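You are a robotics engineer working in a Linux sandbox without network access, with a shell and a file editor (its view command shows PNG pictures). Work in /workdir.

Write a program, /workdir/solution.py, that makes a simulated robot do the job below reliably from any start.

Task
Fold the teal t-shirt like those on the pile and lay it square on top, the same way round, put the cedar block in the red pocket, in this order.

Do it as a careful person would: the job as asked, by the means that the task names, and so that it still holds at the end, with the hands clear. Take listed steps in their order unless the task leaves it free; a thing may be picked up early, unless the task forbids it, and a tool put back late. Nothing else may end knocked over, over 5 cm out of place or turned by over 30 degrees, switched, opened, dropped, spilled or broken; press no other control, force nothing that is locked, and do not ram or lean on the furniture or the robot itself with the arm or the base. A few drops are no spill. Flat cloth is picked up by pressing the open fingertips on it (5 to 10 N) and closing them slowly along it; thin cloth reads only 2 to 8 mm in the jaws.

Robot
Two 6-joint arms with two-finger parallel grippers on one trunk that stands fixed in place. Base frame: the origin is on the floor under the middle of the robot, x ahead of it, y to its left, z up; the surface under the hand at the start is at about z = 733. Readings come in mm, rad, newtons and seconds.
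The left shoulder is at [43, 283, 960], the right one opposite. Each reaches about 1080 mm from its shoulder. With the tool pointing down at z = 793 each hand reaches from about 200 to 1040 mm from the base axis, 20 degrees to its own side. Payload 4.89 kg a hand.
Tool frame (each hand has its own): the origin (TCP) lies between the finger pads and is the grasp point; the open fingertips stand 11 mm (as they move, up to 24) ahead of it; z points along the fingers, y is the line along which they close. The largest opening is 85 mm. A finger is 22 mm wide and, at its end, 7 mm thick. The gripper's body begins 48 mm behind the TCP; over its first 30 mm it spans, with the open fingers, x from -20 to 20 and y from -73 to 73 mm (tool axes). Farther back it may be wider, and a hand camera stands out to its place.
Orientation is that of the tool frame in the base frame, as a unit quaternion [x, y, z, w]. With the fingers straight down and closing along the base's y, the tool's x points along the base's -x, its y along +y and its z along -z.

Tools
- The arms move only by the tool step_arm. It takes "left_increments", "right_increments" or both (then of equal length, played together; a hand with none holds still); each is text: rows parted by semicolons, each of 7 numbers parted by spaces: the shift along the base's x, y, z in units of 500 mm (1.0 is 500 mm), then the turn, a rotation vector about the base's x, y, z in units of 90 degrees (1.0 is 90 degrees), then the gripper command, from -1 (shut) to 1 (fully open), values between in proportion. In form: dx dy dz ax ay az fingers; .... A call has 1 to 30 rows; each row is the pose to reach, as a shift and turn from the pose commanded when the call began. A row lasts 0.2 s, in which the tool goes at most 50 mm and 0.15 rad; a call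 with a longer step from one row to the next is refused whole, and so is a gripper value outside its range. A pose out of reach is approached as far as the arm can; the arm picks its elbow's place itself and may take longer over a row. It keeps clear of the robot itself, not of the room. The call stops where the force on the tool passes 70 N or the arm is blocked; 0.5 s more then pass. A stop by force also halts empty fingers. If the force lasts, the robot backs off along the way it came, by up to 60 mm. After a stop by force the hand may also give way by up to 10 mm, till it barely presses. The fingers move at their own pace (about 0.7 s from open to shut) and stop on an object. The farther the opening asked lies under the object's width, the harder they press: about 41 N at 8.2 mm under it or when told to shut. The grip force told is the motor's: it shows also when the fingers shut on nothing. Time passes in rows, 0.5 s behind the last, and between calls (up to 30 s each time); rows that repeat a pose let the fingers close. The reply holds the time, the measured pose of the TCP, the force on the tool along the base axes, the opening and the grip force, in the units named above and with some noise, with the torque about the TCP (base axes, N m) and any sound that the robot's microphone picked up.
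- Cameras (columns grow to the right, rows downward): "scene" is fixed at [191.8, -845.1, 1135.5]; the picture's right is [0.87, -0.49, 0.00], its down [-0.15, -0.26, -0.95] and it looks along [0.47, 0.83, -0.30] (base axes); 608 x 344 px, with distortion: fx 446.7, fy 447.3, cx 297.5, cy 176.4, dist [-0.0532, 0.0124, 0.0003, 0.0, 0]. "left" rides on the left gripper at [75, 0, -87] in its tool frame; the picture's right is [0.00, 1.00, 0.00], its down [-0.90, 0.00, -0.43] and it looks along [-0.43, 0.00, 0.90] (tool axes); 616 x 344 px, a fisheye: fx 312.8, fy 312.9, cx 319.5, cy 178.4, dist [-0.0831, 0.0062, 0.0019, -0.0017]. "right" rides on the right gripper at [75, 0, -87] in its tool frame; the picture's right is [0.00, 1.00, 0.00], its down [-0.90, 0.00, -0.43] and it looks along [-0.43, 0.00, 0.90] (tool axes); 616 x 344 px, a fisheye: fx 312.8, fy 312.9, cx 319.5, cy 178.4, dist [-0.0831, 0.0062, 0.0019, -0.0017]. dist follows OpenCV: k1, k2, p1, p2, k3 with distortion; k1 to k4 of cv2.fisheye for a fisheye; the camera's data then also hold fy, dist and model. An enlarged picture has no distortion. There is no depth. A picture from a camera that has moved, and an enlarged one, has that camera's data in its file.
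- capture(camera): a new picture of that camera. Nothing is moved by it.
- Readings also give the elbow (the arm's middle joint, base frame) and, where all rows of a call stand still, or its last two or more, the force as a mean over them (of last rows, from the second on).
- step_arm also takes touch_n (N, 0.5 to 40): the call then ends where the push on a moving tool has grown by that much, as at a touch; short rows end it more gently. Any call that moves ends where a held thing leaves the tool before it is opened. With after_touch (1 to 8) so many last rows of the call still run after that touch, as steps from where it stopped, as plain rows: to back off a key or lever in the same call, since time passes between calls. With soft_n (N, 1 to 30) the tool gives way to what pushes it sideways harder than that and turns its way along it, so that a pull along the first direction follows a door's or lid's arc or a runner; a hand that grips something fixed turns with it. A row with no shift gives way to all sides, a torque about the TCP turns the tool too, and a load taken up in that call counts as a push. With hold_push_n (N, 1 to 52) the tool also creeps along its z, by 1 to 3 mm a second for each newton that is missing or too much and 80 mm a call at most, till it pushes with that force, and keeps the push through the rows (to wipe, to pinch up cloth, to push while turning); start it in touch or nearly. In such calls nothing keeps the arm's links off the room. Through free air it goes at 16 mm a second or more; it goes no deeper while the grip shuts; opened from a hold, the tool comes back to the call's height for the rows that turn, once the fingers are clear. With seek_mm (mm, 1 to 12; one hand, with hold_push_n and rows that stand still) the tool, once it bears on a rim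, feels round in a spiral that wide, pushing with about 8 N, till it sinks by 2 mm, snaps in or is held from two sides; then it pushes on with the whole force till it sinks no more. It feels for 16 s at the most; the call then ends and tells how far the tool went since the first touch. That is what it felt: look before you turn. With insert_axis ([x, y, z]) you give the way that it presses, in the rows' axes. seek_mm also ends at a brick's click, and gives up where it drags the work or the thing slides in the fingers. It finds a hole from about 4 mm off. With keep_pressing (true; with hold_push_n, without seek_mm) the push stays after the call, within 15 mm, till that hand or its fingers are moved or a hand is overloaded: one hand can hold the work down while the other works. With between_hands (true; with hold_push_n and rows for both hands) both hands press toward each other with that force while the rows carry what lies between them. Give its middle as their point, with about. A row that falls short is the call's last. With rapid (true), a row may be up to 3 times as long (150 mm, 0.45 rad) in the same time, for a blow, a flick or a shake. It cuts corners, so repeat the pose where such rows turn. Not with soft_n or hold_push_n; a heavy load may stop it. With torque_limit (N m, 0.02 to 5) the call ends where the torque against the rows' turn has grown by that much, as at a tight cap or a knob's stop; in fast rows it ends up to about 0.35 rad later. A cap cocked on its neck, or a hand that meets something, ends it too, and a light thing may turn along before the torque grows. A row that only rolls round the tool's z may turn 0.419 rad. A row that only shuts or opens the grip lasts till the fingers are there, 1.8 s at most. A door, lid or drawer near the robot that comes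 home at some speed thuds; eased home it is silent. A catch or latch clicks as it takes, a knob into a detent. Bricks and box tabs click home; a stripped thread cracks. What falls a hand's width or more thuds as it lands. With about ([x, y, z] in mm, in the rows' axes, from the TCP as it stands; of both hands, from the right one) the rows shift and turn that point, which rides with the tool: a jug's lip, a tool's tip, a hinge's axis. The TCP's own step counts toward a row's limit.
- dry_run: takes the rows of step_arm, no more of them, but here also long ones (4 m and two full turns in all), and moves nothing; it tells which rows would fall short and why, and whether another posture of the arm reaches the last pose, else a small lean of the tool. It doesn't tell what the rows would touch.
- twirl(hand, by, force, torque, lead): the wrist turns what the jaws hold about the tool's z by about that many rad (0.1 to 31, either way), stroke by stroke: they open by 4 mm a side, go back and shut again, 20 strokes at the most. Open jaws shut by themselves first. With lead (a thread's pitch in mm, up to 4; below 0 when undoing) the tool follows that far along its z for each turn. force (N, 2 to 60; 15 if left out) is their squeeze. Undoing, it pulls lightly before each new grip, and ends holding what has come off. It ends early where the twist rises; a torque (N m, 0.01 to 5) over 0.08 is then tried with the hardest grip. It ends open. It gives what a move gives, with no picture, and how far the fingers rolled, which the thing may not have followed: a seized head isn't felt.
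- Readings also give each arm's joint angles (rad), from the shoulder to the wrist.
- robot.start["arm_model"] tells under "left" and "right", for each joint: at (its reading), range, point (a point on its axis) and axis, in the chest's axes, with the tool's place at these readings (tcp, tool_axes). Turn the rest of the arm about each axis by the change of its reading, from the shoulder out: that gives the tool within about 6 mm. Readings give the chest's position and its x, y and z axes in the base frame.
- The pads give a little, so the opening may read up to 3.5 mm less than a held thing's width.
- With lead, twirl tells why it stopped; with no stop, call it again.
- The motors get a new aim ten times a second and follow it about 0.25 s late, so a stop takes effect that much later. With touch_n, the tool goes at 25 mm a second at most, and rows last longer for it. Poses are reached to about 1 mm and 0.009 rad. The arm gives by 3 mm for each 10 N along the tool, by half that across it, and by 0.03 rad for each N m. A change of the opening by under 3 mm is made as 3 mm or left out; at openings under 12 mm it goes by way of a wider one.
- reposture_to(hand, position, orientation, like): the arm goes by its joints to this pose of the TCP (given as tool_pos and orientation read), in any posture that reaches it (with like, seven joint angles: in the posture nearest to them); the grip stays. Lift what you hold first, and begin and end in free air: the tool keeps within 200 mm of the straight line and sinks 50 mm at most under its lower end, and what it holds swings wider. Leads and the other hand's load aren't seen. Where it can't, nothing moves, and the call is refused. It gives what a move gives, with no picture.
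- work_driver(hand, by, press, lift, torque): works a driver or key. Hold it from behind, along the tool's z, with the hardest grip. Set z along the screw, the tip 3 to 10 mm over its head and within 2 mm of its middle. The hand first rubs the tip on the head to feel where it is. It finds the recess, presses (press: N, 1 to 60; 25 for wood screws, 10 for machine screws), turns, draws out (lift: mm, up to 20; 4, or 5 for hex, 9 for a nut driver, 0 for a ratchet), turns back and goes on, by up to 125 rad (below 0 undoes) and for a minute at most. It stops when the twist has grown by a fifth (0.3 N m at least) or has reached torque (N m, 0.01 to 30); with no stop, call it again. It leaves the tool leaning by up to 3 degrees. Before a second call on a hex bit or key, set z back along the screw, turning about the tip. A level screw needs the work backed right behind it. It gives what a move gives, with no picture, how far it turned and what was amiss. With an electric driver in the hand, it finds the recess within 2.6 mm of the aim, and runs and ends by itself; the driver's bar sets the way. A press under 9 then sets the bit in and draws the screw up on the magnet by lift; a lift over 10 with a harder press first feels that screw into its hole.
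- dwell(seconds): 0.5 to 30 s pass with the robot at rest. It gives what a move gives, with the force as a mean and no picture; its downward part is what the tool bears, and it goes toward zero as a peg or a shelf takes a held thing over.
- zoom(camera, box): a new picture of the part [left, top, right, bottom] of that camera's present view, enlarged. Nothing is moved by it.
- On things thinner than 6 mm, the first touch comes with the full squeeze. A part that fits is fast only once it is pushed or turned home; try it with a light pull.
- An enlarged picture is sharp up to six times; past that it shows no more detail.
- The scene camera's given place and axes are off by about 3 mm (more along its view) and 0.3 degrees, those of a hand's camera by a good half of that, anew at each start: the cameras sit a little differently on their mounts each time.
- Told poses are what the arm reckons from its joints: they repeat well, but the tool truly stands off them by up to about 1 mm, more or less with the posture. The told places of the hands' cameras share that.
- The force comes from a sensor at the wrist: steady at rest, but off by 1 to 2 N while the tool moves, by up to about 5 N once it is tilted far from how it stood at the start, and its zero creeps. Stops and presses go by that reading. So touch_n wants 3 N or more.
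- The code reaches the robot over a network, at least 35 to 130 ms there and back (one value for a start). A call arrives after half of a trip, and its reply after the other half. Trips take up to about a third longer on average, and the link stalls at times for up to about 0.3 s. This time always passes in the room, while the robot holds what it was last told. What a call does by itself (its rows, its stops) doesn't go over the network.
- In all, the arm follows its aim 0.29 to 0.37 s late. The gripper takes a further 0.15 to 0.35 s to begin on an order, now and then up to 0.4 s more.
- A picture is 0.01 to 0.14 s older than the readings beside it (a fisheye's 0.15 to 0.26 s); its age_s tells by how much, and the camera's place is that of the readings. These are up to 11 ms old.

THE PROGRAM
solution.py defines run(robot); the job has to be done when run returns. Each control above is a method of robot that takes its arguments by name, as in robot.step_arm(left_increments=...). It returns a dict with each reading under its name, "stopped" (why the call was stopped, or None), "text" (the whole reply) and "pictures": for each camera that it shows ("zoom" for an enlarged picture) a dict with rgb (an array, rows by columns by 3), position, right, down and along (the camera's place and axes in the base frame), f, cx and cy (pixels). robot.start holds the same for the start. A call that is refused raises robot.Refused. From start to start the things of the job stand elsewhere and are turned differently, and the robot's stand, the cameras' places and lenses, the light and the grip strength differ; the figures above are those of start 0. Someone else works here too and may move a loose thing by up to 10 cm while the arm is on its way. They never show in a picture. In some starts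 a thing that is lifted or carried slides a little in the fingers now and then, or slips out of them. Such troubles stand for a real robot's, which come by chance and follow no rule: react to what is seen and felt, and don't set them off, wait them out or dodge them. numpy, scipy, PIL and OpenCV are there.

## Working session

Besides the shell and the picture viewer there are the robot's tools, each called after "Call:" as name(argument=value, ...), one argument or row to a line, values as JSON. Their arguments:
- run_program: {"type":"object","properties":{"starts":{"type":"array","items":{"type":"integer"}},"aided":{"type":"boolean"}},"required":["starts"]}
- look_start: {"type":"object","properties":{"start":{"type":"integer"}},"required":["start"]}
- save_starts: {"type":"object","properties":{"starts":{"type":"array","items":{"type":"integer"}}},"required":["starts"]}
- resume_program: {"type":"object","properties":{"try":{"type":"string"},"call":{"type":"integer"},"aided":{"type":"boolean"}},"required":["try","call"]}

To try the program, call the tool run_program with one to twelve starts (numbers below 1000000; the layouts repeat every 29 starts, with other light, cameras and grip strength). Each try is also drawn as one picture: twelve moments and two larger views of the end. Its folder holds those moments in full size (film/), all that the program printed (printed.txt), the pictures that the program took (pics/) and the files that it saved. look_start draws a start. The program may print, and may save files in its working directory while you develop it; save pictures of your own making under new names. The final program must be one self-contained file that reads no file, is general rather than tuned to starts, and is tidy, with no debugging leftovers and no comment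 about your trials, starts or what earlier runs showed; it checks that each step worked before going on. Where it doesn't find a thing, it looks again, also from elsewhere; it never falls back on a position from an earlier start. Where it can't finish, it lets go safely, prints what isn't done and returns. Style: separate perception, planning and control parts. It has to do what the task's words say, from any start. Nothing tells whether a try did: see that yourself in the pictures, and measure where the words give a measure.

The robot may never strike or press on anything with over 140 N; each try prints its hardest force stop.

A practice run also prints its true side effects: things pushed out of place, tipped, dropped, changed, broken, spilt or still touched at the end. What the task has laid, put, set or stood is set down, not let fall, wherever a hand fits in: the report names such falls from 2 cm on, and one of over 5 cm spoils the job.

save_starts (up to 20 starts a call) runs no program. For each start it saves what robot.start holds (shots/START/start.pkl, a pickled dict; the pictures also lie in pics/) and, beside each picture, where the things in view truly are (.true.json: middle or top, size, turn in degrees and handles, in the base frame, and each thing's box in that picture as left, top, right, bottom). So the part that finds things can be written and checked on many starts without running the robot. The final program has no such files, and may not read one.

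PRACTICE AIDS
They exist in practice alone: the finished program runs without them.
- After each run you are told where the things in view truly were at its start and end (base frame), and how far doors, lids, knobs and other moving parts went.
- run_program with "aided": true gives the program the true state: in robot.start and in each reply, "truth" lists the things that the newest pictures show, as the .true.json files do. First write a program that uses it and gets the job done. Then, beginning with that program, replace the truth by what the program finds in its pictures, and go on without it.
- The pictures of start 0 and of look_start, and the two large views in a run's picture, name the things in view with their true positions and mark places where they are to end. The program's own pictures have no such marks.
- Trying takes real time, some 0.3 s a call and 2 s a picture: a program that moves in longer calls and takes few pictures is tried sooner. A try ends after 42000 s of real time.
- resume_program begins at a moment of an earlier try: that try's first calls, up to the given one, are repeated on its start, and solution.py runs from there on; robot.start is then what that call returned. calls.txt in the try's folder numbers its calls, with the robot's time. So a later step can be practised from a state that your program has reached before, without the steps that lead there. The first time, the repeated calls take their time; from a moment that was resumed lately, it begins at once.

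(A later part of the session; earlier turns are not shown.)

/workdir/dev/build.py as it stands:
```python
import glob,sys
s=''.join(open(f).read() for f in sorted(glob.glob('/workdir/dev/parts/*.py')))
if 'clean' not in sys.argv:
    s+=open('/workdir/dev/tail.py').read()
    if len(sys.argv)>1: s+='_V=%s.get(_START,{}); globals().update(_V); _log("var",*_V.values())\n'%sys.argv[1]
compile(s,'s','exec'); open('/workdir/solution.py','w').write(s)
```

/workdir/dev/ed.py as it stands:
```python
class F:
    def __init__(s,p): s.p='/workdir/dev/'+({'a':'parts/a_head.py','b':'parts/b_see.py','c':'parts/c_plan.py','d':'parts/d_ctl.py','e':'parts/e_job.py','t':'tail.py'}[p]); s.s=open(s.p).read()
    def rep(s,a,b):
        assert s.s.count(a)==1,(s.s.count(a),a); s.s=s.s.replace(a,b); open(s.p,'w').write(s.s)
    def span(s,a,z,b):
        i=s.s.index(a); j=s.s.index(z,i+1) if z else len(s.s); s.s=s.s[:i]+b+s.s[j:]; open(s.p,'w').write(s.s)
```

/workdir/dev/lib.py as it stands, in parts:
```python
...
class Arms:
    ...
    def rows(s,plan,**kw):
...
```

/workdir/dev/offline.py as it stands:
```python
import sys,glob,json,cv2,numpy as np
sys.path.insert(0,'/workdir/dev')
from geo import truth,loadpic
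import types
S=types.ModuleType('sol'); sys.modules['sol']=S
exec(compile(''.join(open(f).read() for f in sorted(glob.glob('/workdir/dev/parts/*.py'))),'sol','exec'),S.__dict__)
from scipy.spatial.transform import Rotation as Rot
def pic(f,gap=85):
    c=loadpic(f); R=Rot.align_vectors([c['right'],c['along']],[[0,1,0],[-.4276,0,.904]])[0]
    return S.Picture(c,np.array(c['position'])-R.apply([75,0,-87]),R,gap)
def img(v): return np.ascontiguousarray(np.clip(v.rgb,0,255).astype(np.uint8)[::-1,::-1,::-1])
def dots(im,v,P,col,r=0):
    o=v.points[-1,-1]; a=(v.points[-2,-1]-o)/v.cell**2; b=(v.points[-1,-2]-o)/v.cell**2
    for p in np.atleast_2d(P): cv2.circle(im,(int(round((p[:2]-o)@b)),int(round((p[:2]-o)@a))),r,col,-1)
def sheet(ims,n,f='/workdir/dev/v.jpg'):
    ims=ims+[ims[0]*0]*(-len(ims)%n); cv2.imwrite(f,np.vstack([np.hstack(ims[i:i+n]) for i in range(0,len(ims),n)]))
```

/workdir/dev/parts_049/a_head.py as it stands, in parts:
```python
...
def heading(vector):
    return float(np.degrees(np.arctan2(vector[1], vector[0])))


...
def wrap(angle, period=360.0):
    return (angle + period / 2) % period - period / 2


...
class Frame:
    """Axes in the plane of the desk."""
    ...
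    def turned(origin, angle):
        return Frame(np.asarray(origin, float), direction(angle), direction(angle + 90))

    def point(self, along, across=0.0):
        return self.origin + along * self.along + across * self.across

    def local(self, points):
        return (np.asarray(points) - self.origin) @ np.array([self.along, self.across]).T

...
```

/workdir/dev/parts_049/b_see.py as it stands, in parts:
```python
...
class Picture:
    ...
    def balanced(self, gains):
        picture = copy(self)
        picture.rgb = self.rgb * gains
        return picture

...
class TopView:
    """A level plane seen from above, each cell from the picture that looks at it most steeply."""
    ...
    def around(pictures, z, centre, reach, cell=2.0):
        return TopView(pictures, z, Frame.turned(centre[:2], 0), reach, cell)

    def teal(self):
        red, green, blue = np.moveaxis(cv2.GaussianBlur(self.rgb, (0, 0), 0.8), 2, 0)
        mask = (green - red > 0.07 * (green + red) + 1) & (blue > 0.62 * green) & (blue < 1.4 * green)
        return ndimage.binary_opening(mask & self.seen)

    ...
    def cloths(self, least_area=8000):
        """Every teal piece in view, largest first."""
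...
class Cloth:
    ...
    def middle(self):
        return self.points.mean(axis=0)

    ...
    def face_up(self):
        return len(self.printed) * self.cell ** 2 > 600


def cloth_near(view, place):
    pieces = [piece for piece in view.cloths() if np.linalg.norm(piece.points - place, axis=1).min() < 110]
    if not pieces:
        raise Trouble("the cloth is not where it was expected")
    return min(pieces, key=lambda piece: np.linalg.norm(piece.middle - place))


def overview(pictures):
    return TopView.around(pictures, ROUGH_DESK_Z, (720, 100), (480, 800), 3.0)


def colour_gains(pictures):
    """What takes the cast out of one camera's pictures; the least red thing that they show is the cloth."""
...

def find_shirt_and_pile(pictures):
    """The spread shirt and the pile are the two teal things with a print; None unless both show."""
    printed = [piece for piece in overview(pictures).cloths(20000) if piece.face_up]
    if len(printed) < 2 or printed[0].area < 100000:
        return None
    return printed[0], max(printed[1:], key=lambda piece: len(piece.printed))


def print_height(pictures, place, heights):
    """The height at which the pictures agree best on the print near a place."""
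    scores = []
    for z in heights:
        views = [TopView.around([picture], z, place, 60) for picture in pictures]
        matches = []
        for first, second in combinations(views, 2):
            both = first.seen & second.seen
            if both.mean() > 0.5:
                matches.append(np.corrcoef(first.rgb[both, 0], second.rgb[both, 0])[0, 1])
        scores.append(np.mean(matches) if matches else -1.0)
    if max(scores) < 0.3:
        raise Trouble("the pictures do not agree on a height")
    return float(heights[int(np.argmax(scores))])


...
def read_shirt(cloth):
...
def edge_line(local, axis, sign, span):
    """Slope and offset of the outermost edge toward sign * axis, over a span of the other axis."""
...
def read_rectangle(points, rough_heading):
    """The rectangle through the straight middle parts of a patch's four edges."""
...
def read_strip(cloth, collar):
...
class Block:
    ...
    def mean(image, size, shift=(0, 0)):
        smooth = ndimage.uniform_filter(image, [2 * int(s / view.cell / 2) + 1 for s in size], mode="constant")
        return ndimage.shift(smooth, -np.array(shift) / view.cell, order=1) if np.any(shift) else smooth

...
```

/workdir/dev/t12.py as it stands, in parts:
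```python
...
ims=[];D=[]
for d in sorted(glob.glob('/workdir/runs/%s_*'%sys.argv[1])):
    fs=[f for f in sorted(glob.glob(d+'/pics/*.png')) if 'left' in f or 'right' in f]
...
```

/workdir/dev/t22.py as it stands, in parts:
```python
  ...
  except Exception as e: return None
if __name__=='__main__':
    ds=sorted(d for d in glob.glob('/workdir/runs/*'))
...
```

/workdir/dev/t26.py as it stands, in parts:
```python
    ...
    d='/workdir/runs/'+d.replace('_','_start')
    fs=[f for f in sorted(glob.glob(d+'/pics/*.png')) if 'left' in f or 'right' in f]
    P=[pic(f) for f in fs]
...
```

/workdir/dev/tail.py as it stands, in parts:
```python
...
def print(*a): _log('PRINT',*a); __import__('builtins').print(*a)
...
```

View /workdir/dev/v.jpg

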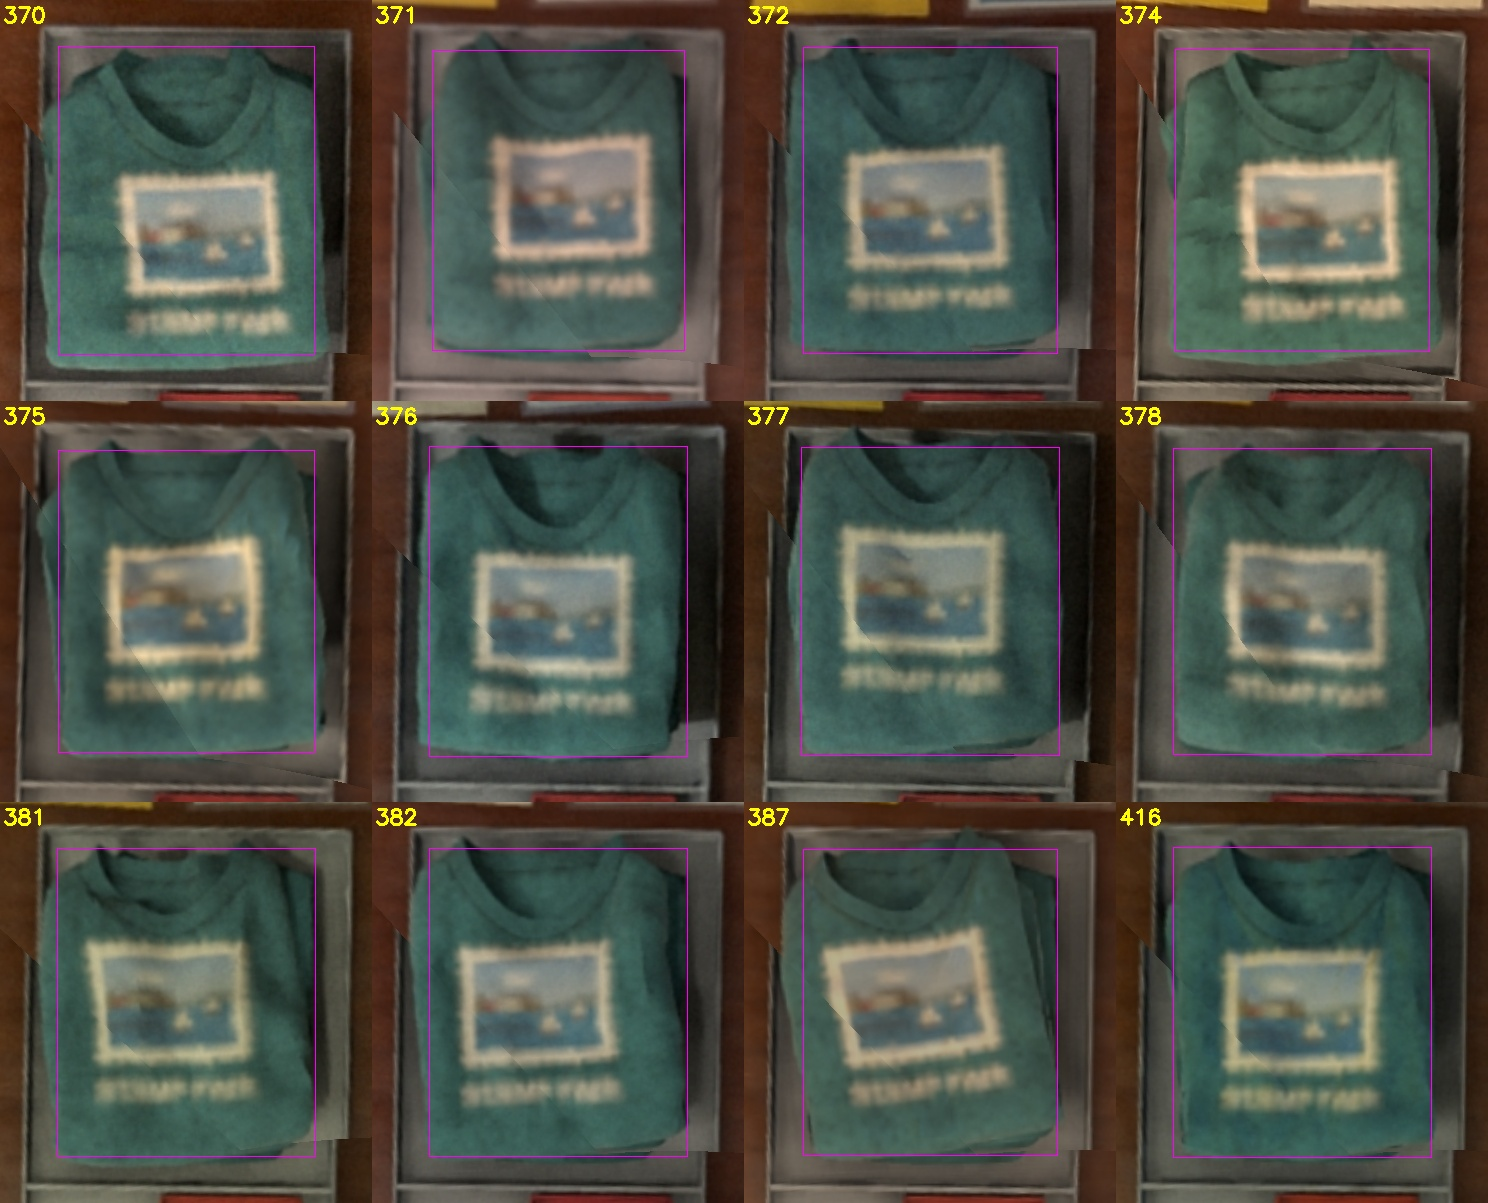

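```bash
cd /workdir/dev; cat > t27.py <<'E'
from offline import *
from multiprocessing import Pool
import pickle
def one(d):
  try:
    fs=[f for f in sorted(glob.glob(d+'/pics/*.png')) if 'left' in f or 'right' in f]
    P=[pic(f) for f in fs]; pairs=[]
    g={h:S.colour_gains([p for p,f in zip(P[2:6],fs[2:6]) if h in f]) for h in S.HANDS}
    P=[p.balanced(g['left' if 'left' in f else 'right']) for p,f in zip(P,fs)]
    for k in range(len(fs)-1):
        if 'left' in fs[k] and 'left' in fs[k+1]:
            dd=P[k+1].position-P[k].position
            if -125<dd[1]<-70 and -20<dd[0]<110 and abs(dd[2])<50 and P[k].position[2]>1100: pairs.append(P[k:k+2])
    if len(pairs)<3: return
    a,b=pairs[0],pairs[-1]
    pl=a[0].position[:2]+(142,-30)
    pl=S.cloth_near(S.TopView.around(a,770,pl,260),pl).middle
    pz=S.print_height(a,pl,np.arange(735,820,2.))+4; z=pz-43
    pile=S.read_rectangle(S.cloth_near(S.TopView.around(a,pz-12,pl,260),pl).points,0)
    tz=S.print_height(b,pl,pz+np.arange(-14,60,2.)); h=S.heading(pile.frame.along)
    smp=S.TopView(a,pz-4,S.Frame.turned(pile.frame.point(-15),h),(64,62),1.).rgb[...,0]
    best=(-1,)
    for t in np.arange(-14,14.1,.5):
        fr=S.Frame.turned(pile.frame.point(-15),h+t); m=cv2.matchTemplate(S.TopView(b,tz,fr,(100,92),1.).rgb[...,0],smp,cv2.TM_CCOEFF_NORMED)
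        i,j=np.unravel_index(m.argmax(),m.shape)
        if m.max()>best[0]: best=(m.max(),t,*pile.frame.local(fr.point(i-36+15,j-30)))
    two=[P[k:k+2] for k in range(2,len(fs)-1) if 'left' in fs[k] and 'right' in fs[k+1] and min(P[k].position[2],P[k+1].position[2])>1060 and 200<P[k].position[1]-P[k+1].position[1]<330]
    def cl(pr,zz):
        c=(pr[0].position[:2]+pr[1].position[:2])/2+(90,0); return S.cloth_near(S.TopView.around(pr,zz,c,400),c)
    sc=cl(two[-2],z+6); st=S.read_strip(sc,90); pc=cl(two[-1],z+13)
    sg=1 if (pc.middle-sc.middle)[1]>0 else -1
    st=S.read_strip(sc,90*sg); pk=S.read_rectangle(pc.points,90*sg); L=pk.frame.local(pc.points)
    fold=-np.degrees(S.edge_line(L,0,-1,(-70,70))[0]); sides=[np.degrees(S.edge_line(L,1,s,(-85,85))[0]) for s in (1,-1)]
    Ls=st.frame.local(sc.points); ss=[np.degrees(S.edge_line(Ls,1,s,(230,390))[0]) for s in (1,-1)]
    tip=Ls[Ls[:,0]>st.length-6]; neck=(tip[:,1].min()+tip[:,1].max())/2
    return dict(d=d[14:].replace('start',''),lay=int(d.split('start')[-1])%29,sg=sg,turn=best[1],u=best[2],v=best[3],m=best[0],strip=S.wrap(S.heading(st.frame.along)-S.heading(pk.frame.along)),fold=fold,sides=np.mean(sides),taper=sides[0]-sides[1],chest=np.mean(ss),neck=neck,pw=pk.width,plen=pk.length,px=pk.frame.origin[0],py=pk.frame.origin[1],pilex=pl[0],piley=pl[1],cm=L[:,1].mean())
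  except Exception as e: print(d,repr(e))
if __name__=='__main__':
    R=[r for r in Pool(2).map(one,[d for k in sys.argv[1:] for d in sorted(glob.glob('/workdir/runs/%s_*'%k))]) if r]
    pickle.dump(R,open('skew.pkl','wb')); K=[k for k in R[0] if k!='d']
    print(' '.join('%6s'%k for k in ['d     ']+K))
    for r in sorted(R,key=lambda r:-abs(r['turn']))[:12]: print('%-10s'%r['d'],' '.join('%6.1f'%r[k] for k in K))
    for sg in (1,-1):
        Q=[r for r in R if r['sg']==sg]
        if len(Q)<3: continue
        A=np.array([[r[k] for k in K] for r in Q]); print(sg,len(Q),{k:'%.1f±%.1f'%(A[:,i].mean(),A[:,i].std()) for i,k in enumerate(K) if k in ('turn','u','v','strip','fold','neck')})
        for y in ('turn','v'): print('  corr',y,{k:round(float(np.corrcoef(A[:,K.index(y)],A[:,i])[0,1]),2) for i,k in enumerate(K) if k not in ('sg','lay',y)})
E
time python3 t27.py 022 023 027 028 029 040 048 049 2>&1 | tail -32
```

```text
/workdir/runs/023_start329 Trouble('an edge is not in view')
d         lay     sg   turn      u      v      m  strip   fold  sides  taper  chest   neck     pw   plen     px     py  pilex  piley     cm
023_123       7.0    1.0   -8.0    6.2  -14.1    0.9   -8.1    0.6    2.1    6.5   -0.5   -0.3  195.6  206.9  683.4   68.4  825.2  322.8    0.6
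049_4387      8.0    1.0    7.5   -0.2   10.0    0.9   -2.6    0.1    0.1    1.0    0.0    0.0  184.1  219.8  695.7  197.5  680.5  459.9    0.2
027_422      16.0   -1.0   -6.5    6.2   -8.5    0.9    4.1    3.3   -1.0    0.2   -0.9    4.2  183.1  220.1  689.3  -58.7  810.4  433.5    1.3
027_430      24.0   -1.0   -6.0   -4.8  -18.2    0.9    5.1    3.3   -1.0    3.3   -1.4    7.2  188.2  220.4  645.9  111.3  545.2  598.5    0.2
023_322       3.0    1.0   -5.5    4.9   -1.9    0.9   -0.3   -0.0   -0.4    2.7    0.4   -2.4  172.7  216.4  662.8  141.8  801.3  404.3   -0.8
027_431      25.0    1.0   -5.0   10.4    3.8    0.9    0.1    0.8   -1.0    6.9    0.4   -3.7  205.9  214.6  629.1  345.3  692.0  613.2   -0.6
028_29000     0.0    1.0   -5.0    8.3   -9.1    0.8   -1.0   -0.9   -1.3   -1.5    0.2   -4.0  191.0  214.9  645.7   97.2  718.8  357.6   -0.3
029_587       7.0    1.0   -5.0   -3.3   -4.0    0.9   -0.5    0.3   -0.3    0.2    0.8   -1.2  184.5  220.4  692.0   75.7  828.5  326.6    0.1
027_413       7.0    1.0   -4.5   -0.3   -4.2    0.9   -0.5    2.7   -0.9    2.3   -0.2   -1.5  186.5  214.9  681.8   62.6  827.2  323.2   -0.0
022_290       0.0    1.0   -4.0   -2.6   -8.9    0.9    1.2    1.9   -0.5    3.5    0.6   -3.0  199.5  220.9  646.9  107.2  720.2  357.2   -0.1
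023_125       9.0    1.0   -4.0    0.4    4.9    0.9   -3.1    2.1    2.3   -3.6    0.5   -4.5  183.1  201.9  687.2   63.3  780.0  314.0    2.3
027_423      17.0   -1.0   -4.0   -8.5   -7.5    0.9    2.8    2.7   -0.4    3.1   -0.4   -3.1  185.3  226.6  671.9   10.6  688.6  510.7    0.3
1 54 {'turn': '-0.8±2.8', 'u': '-1.6±7.8', 'v': '3.0±6.9', 'strip': '-1.4±2.0', 'fold': '-0.5±1.7', 'neck': '-2.1±3.5'}
  corr turn {'u': 0.01, 'v': 0.39, 'm': 0.17, 'strip': -0.11, 'fold': -0.38, 'sides': 0.05, 'taper': -0.11, 'chest': -0.2, 'neck': 0.17, 'pw': -0.05, 'plen': 0.14, 'px': -0.06, 'py': 0.29, 'pilex': -0.29, 'piley': 0.3, 'cm': -0.19}
  corr v {'turn': 0.39, 'u': -0.05, 'm': -0.02, 'strip': -0.03, 'fold': -0.27, 'sides': 0.08, 'taper': -0.22, 'chest': -0.02, 'neck': -0.46, 'pw': -0.04, 'plen': 0.19, 'px': -0.02, 'py': 0.14, 'pilex': -0.19, 'piley': 0.16, 'cm': -0.11}
-1 39 {'turn': '-0.3±2.4', 'u': '-6.1±7.8', 'v': '-7.6±6.7', 'strip': '1.4±1.8', 'fold': '1.3±1.6', 'neck': '2.4±4.2'}
  corr turn {'u': 0.02, 'v': 0.12, 'm': -0.01, 'strip': -0.55, 'fold': -0.46, 'sides': 0.19, 'taper': -0.03, 'chest': 0.2, 'neck': 0.05, 'pw': 0.18, 'plen': -0.11, 'px': 0.11, 'py': -0.11, 'pilex': 0.03, 'piley': -0.11, 'cm': -0.33}
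  corr v {'turn': 0.12, 'u': 0.0, 'm': -0.32, 'strip': -0.19, 'fold': -0.26, 'sides': 0.23, 'taper': 0.12, 'chest': 0.17, 'neck': -0.53, 'pw': -0.23, 'plen': 0.17, 'px': -0.06, 'py': -0.11, 'pilex': 0.12, 'piley': -0.1, 'cm': -0.23}
real	1m0.276s
user	1m42.219s
sys	0m6.828s
```

```bash
cd /workdir/dev; cat > t28.py <<'E'
from offline import *
from multiprocessing import Pool
def one(d):
  try:
    fs=[f for f in sorted(glob.glob(d+'/pics/*.png')) if 'left' in f or 'right' in f]
    P=[pic(f) for f in fs]
    g={h:S.colour_gains([p for p,f in zip(P[2:6],fs[2:6]) if h in f]) for h in S.HANDS}
    P=[p.balanced(g['left' if 'left' in f else 'right']) for p,f in zip(P,fs)]
    o=dict(d=d[14:].replace('start','')+'/%d'%(int(d.split('start')[-1])%29)); pa=lambda c:len(c.printed)*c.cell**2
    allc=S.overview(P[2:6]).cloths(20000); sh,pl=S.find_shirt_and_pile(P[2:6])
    o.update(ov_area=sh.area,ov_print=pa(sh),ov_pile_area=pl.area,ov_pile_print=pa(pl),ov_other_print=max([pa(c) for c in allc if min(np.linalg.norm(c.middle-sh.middle),np.linalg.norm(c.middle-pl.middle))>5]+[0]))
    a=P[6:8]; pz=S.print_height(a,pl.middle,np.arange(735,820,2.))+4; z=pz-43
    pile=S.read_rectangle(S.cloth_near(S.TopView.around(a,pz-12,pl.middle,260),pl.middle).points,0); o.update(pile_l=pile.length,pile_w=pile.width)
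    c=S.cloth_near(S.TopView.around(P[8:12],z+3,sh.middle,400),sh.middle); s=S.read_shirt(c)
    o.update(scale=1000*s.scale,rough=S.wrap(S.heading(c.printed.mean(0)-c.middle)-S.heading(s.frame.along)),smooth_side=min(s.rumpled.values()))
    two=[P[k:k+2] for k in range(2,len(fs)-1) if 'left' in fs[k] and 'right' in fs[k+1] and min(P[k].position[2],P[k+1].position[2])>1060 and 200<P[k].position[1]-P[k+1].position[1]<330]
    def cl(pr,zz):
        c=(pr[0].position[:2]+pr[1].position[:2])/2+(90,0); return S.cloth_near(S.TopView.around(pr,zz,c,400),c)
    for n,c in (('spread',c),('one',cl(two[-3],z+4)),('strip',cl(two[-2],z+6)),('packet',cl(two[-1],z+13))):
        w,l=sorted(cv2.minAreaRect(np.float32(c.points))[1]); o.update({n+'_w':w,n+'_l':l,n+'_print':pa(c)})
    return o
  except Exception as e: print(d,repr(e))
R=[r for r in Pool(2).map(one,[d for k in sys.argv[1:] for d in sorted(glob.glob('/workdir/runs/%s_*'%k)) if '4358' not in d]) if r]
print(len(R))
for k in list(R[0])[1:]:
    Q=sorted(R,key=lambda r:r[k]); f=lambda r:'%.0f(%s)'%(r[k],r['d'])
    print('%-15s'%k,f(Q[0]),f(Q[1]),'| %.0f |'%Q[len(Q)//2][k],f(Q[-2]),f(Q[-1]))
E
time python3 t28.py 022 023 027 028 029 040 048 049 2>&1 | tail -32
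```

```text
/workdir/runs/029_start595 IndexError('list index out of range')
94
ov_area         135351(040_2017/16) 135720(029_596/16) | 153171 | 160731(040_2076/17) 160992(022_313/23)
ov_print        5094(028_203008/8) 5202(023_327/8) | 8883 | 10359(022_123/7) 10593(040_2111/23)
ov_pile_area    40221(040_2079/20) 40410(022_317/27) | 42264 | 46035(023_329/10) 46629(048_4360/10)
ov_pile_print   6615(049_4378/28) 6921(049_4371/21) | 8820 | 10539(028_87002/2) 10863(040_2164/18)
ov_other_print  0(022_123/7) 0(022_125/9) | 0 | 4005(049_4378/28) 6912(027_434/28)
pile_l          214(027_425/19) 214(048_4356/6) | 217 | 219(040_2182/7) 219(040_595/15)
pile_w          178(049_4416/8) 179(027_413/7) | 181 | 183(049_4378/28) 183(027_418/12)
scale           974(023_323/4) 978(040_2005/4) | 996 | 1004(022_134/18) 1004(022_304/14)
rough           -8(028_261013/13) -6(040_2130/13) | -0 | 10(028_319020/20) 10(049_4370/20)
smooth_side     0(022_123/7) 0(022_125/9) | 0 | 33(023_321/2) 34(049_4381/2)
spread_w        410(049_4370/20) 411(040_2079/20) | 448 | 462(040_2130/13) 464(028_261013/13)
spread_l        444(049_4374/24) 444(029_596/16) | 514 | 522(028_29000/0) 523(040_2076/17)
spread_print    4100(028_203008/8) 4212(028_145004/4) | 8504 | 9640(048_4353/3) 9888(048_4355/5)
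one_w           188(023_329/10) 188(023_327/8) | 343 | 351(022_290/0) 358(022_304/14)
one_l           432(048_4359/9) 435(040_2182/7) | 444 | 451(040_2076/17) 452(049_4375/25)
one_print       0(022_123/7) 0(022_125/9) | 0 | 0(049_4387/8) 0(049_4416/8)
strip_w         172(023_322/3) 179(028_87002/2) | 190 | 207(027_431/25) 214(023_327/8)
strip_l         228(023_329/10) 399(023_327/8) | 441 | 448(029_592/12) 450(048_4360/10)
strip_print     0(022_123/7) 0(022_125/9) | 0 | 0(049_4387/8) 0(049_4416/8)
packet_w        178(023_322/3) 181(040_2079/20) | 196 | 212(023_327/8) 217(027_431/25)
packet_l        216(023_327/8) 218(029_599/19) | 227 | 237(040_2172/26) 238(022_142/26)
packet_print    0(022_123/7) 0(022_125/9) | 0 | 0(049_4387/8) 0(049_4416/8)
real	0m44.720s
user	1m24.373s
sys	0m3.206s
```

```bash
cd /workdir/dev; cat > t29.py <<'E'
from offline import *
from multiprocessing import Pool
def one(d):
  try:
    fs=[f for f in sorted(glob.glob(d+'/pics/*.png')) if 'left' in f or 'right' in f][2:6]
    P=[pic(f) for f in fs]
    if len(P)<4 or min(p.position[2] for p in P)<1150: return
    g={h:S.colour_gains([p for p,f in zip(P,fs) if h in f]) for h in S.HANDS}
    P=[p.balanced(g['left' if 'left' in f else 'right']) for p,f in zip(P,fs)]
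    v=S.overview(P); C=v.cloths(20000); teal=v.teal(); rows=[]
    for c in C:
        ij=tuple(np.round((c.points-v.points[0,0])/v.cell).astype(int).T); col=np.median(v.rgb[ij][teal[ij]],0); sz=cv2.minAreaRect(np.float32(c.points))[1]
        rows.append(dict(mid=c.middle.round().tolist(),area=c.area,pr=len(c.printed)*9,teal=round(float(teal[ij].mean()),2),col=col.round().tolist(),fill=round(c.area/np.prod(sz),2),off=round(float(np.linalg.norm(c.printed.mean(0)-c.middle))) if len(c.printed) else None,central=int(9*(np.linalg.norm(c.printed-c.middle,axis=1)<70).sum())))
    im=np.clip(img(v)*1.3,0,255).astype(np.uint8)
    for c in C: dots(im,v,c.outline,(255,0,255)); dots(im,v,c.printed,(0,255,255))
    return d[14:],rows,im
  except Exception as e: pass
R=[r for r in Pool(2).map(one,sorted(glob.glob('/workdir/runs/0[1-9]*'))) if r]
odd=[r for r in R if sum(c['pr']>600 for c in r[1])>2]
print(len(R),sum(len(r[1])>2 for r in R),len(odd))
for r in odd:
    print(r[0])
    for c in r[1][1:]: print('  ',*[str(v) for v in c.values()])
ok=[r[1][1] for r in R if len(r[1])==2]
for k in ('teal','fill','off','central'): print(k,min(c[k] for c in ok),max(c[k] for c in ok))
sheet([r[2] for r in odd[:4]],2)
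E
python3 t29.py 2>&1 | grep -v Warn | tail -30
```

```text
   [654.0, 391.0] 40572.0 8766 0.75 [65.0, 103.0, 95.0] 0.93 5 8442
   [1067.0, 452.0] 34290.0 882 0.93 [63.0, 89.0, 77.0] 0.68 101 0
029_start319020
   [1080.0, 591.0] 50463.0 1206 0.72 [64.0, 91.0, 77.0] 0.57 76 0
   [607.0, 491.0] 40869.0 7551 0.8 [70.0, 108.0, 98.0] 0.93 8 7245
029_start591
   [1112.0, 644.0] 43641.0 1836 0.77 [56.0, 77.0, 65.0] 0.8 102 108
   [673.0, 534.0] 42822.0 8694 0.77 [56.0, 90.0, 82.0] 0.92 7 8163
040_start2042
   [1033.0, 647.0] 41994.0 882 0.93 [60.0, 80.0, 66.0] 0.73 76 270
   [606.0, 487.0] 40527.0 7542 0.79 [58.0, 93.0, 86.0] 0.91 5 7272
040_start2079
   [1085.0, 598.0] 52893.0 1773 0.72 [69.0, 100.0, 88.0] 0.6 73 0
   [609.0, 491.0] 40221.0 8361 0.76 [73.0, 117.0, 109.0] 0.92 8 7983
040_start2172
   [650.0, 391.0] 41022.0 8181 0.79 [68.0, 108.0, 98.0] 0.92 3 7974
   [1062.0, 447.0] 33957.0 828 0.92 [64.0, 93.0, 78.0] 0.69 86 54
043_start2079
   [1085.0, 598.0] 53658.0 1710 0.73 [69.0, 100.0, 88.0] 0.61 73 0
   [609.0, 491.0] 40176.0 8262 0.76 [73.0, 117.0, 108.0] 0.92 8 7902
049_start4371
   [1026.0, 657.0] 43938.0 657 0.95 [60.0, 87.0, 73.0] 0.72 81 108
   [581.0, 543.0] 42039.0 6921 0.82 [61.0, 97.0, 89.0] 0.91 9 6606
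049_start4378
   [1072.0, 621.0] 64008.0 4005 0.7 [55.0, 77.0, 65.0] 0.72 106 1152
   [594.0, 484.0] 42453.0 6615 0.83 [56.0, 89.0, 82.0] 0.9 9 6363
teal 0.71 0.79
fill 0.86 0.95
off 1 11
central 8001 9432
```

View /workdir/dev/v.jpg

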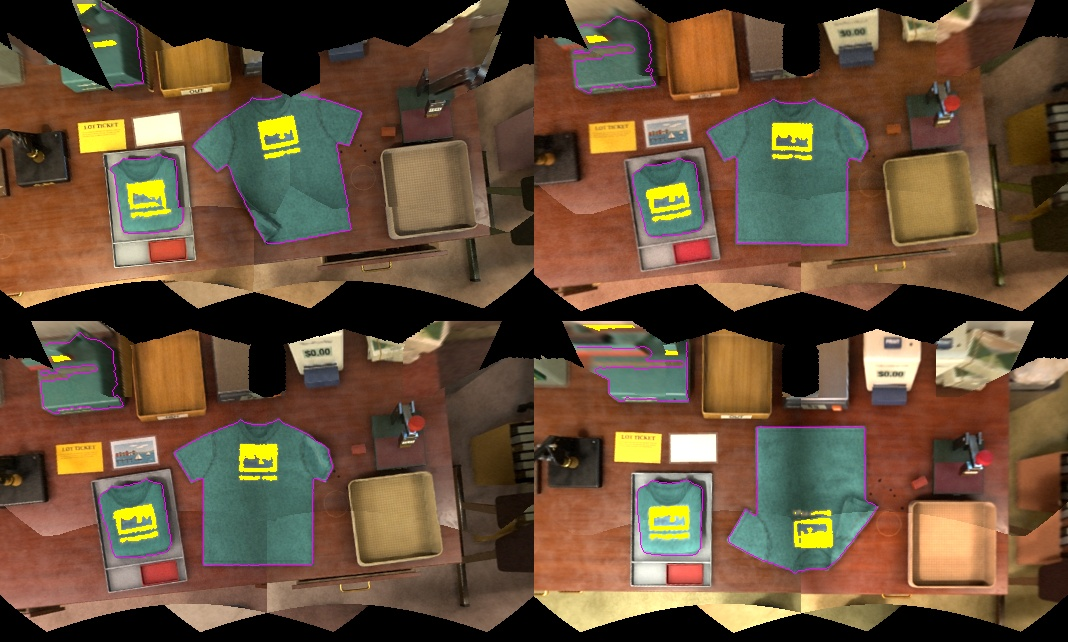

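```bash
cd /workdir/dev; python3 - <<'E'
from ed import F
f=F('b')
f.span('def find_shirt_and_pile(','def print_height(','''def find_shirt_and_pile(pictures):
    """The largest teal thing with a print, and the one with a print in its middle; None unless both show."""
    printed = [piece for piece in overview(pictures).cloths(20000) if piece.face_up]
    if len(printed) < 2 or printed[0].area < 100000:
        return None
    pile = max(printed[1:], key=lambda piece: piece.print_in_middle)
    return (printed[0], pile) if pile.print_in_middle > 3000 else None


''')
f.rep('''        return len(self.printed) * self.cell ** 2 > 600
''','''        return len(self.printed) * self.cell ** 2 > 600

    @property
    def print_in_middle(self):
        return np.sum(np.linalg.norm(self.printed - self.middle, axis=1) < 70) * self.cell ** 2
''')
s=open('t29.py').read(); s=s[:s.index('odd=')]
s=s.replace("return d[14:],rows,im","F=S.find_shirt_and_pile(P); return d[14:],rows,F and F[1].middle")
s+='''
print(len(R),'none:',[r[0] for r in R if r[2] is None])
R=[r for r in R if r[2] is not None]
pile=[(c['central'],r[0]) for r in R for c in r[1][1:] if np.linalg.norm(c['mid']-r[2])<3]
oth=[(c['central'],c['area'],r[0]) for r in R for c in r[1][1:] if np.linalg.norm(c['mid']-r[2])>3]
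print(sorted(pile)[:4]); print(sorted(oth)[-4:]); print(sorted(oth,key=lambda o:o[1])[-3:]); print(np.max([r[2] for r in R],0),np.min([r[2] for r in R],0))
'''
open('t30.py','w').write(s)
E
python3 t30.py 2>&1 | tail -6; awk 'length>120' parts/*.py
```

```text
  ret = ret.dtype.type(ret / rcount)
145 none: []
[(6363, '049_start4378'), (6399, '019_start137'), (6606, '049_start4371'), (6768, '027_start434')]
[(846, 63018.0, '019_start122'), (1080, 33345.0, '012_start6'), (1116, 63540.0, '027_start434'), (1152, 64008.0, '049_start4378')]
[(846, 63018.0, '019_start122'), (1116, 63540.0, '027_start434'), (1152, 64008.0, '049_start4378')]
[839.07279236 626.86458769] [549.29207499 305.72262774]
```

```bash
cd /workdir; python3 dev/build.py clean; cp solution.py dev/solution_050.py; cp -r dev/parts dev/parts_050; diff solution.py dev/solution_049.py; md5sum solution.py; grep -n "open(\|print(\|truth\|import " solution.py
```

```text
208,211d207
<     @property
<     def print_in_middle(self):
<         return np.sum(np.linalg.norm(self.printed - self.middle, axis=1) < 70) * self.cell ** 2
< 
234c230
<     """The largest teal thing with a print, and the one with a print in its middle; None unless both show."""
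---
>     """The spread shirt and the pile are the two teal things with a print; None unless both show."""
238,239c234
<     pile = max(printed[1:], key=lambda piece: piece.print_in_middle)
<     return (printed[0], pile) if pile.print_in_middle > 3000 else None
---
>     return printed[0], max(printed[1:], key=lambda piece: len(piece.printed))
5dc648d3c3832ac41991596721d70941  solution.py
12:from contextlib import suppress
13:from copy import copy
14:from dataclasses import dataclass, replace
15:from enum import IntEnum
16:from itertools import combinations
18:import cv2
19:import numpy as np
20:from scipy import ndimage
21:from scipy.optimize import least_squares
22:from scipy.spatial import cKDTree
23:from scipy.spatial.transform import Rotation
1348:            print(f"Not done: {undone} ({trouble}).")
```

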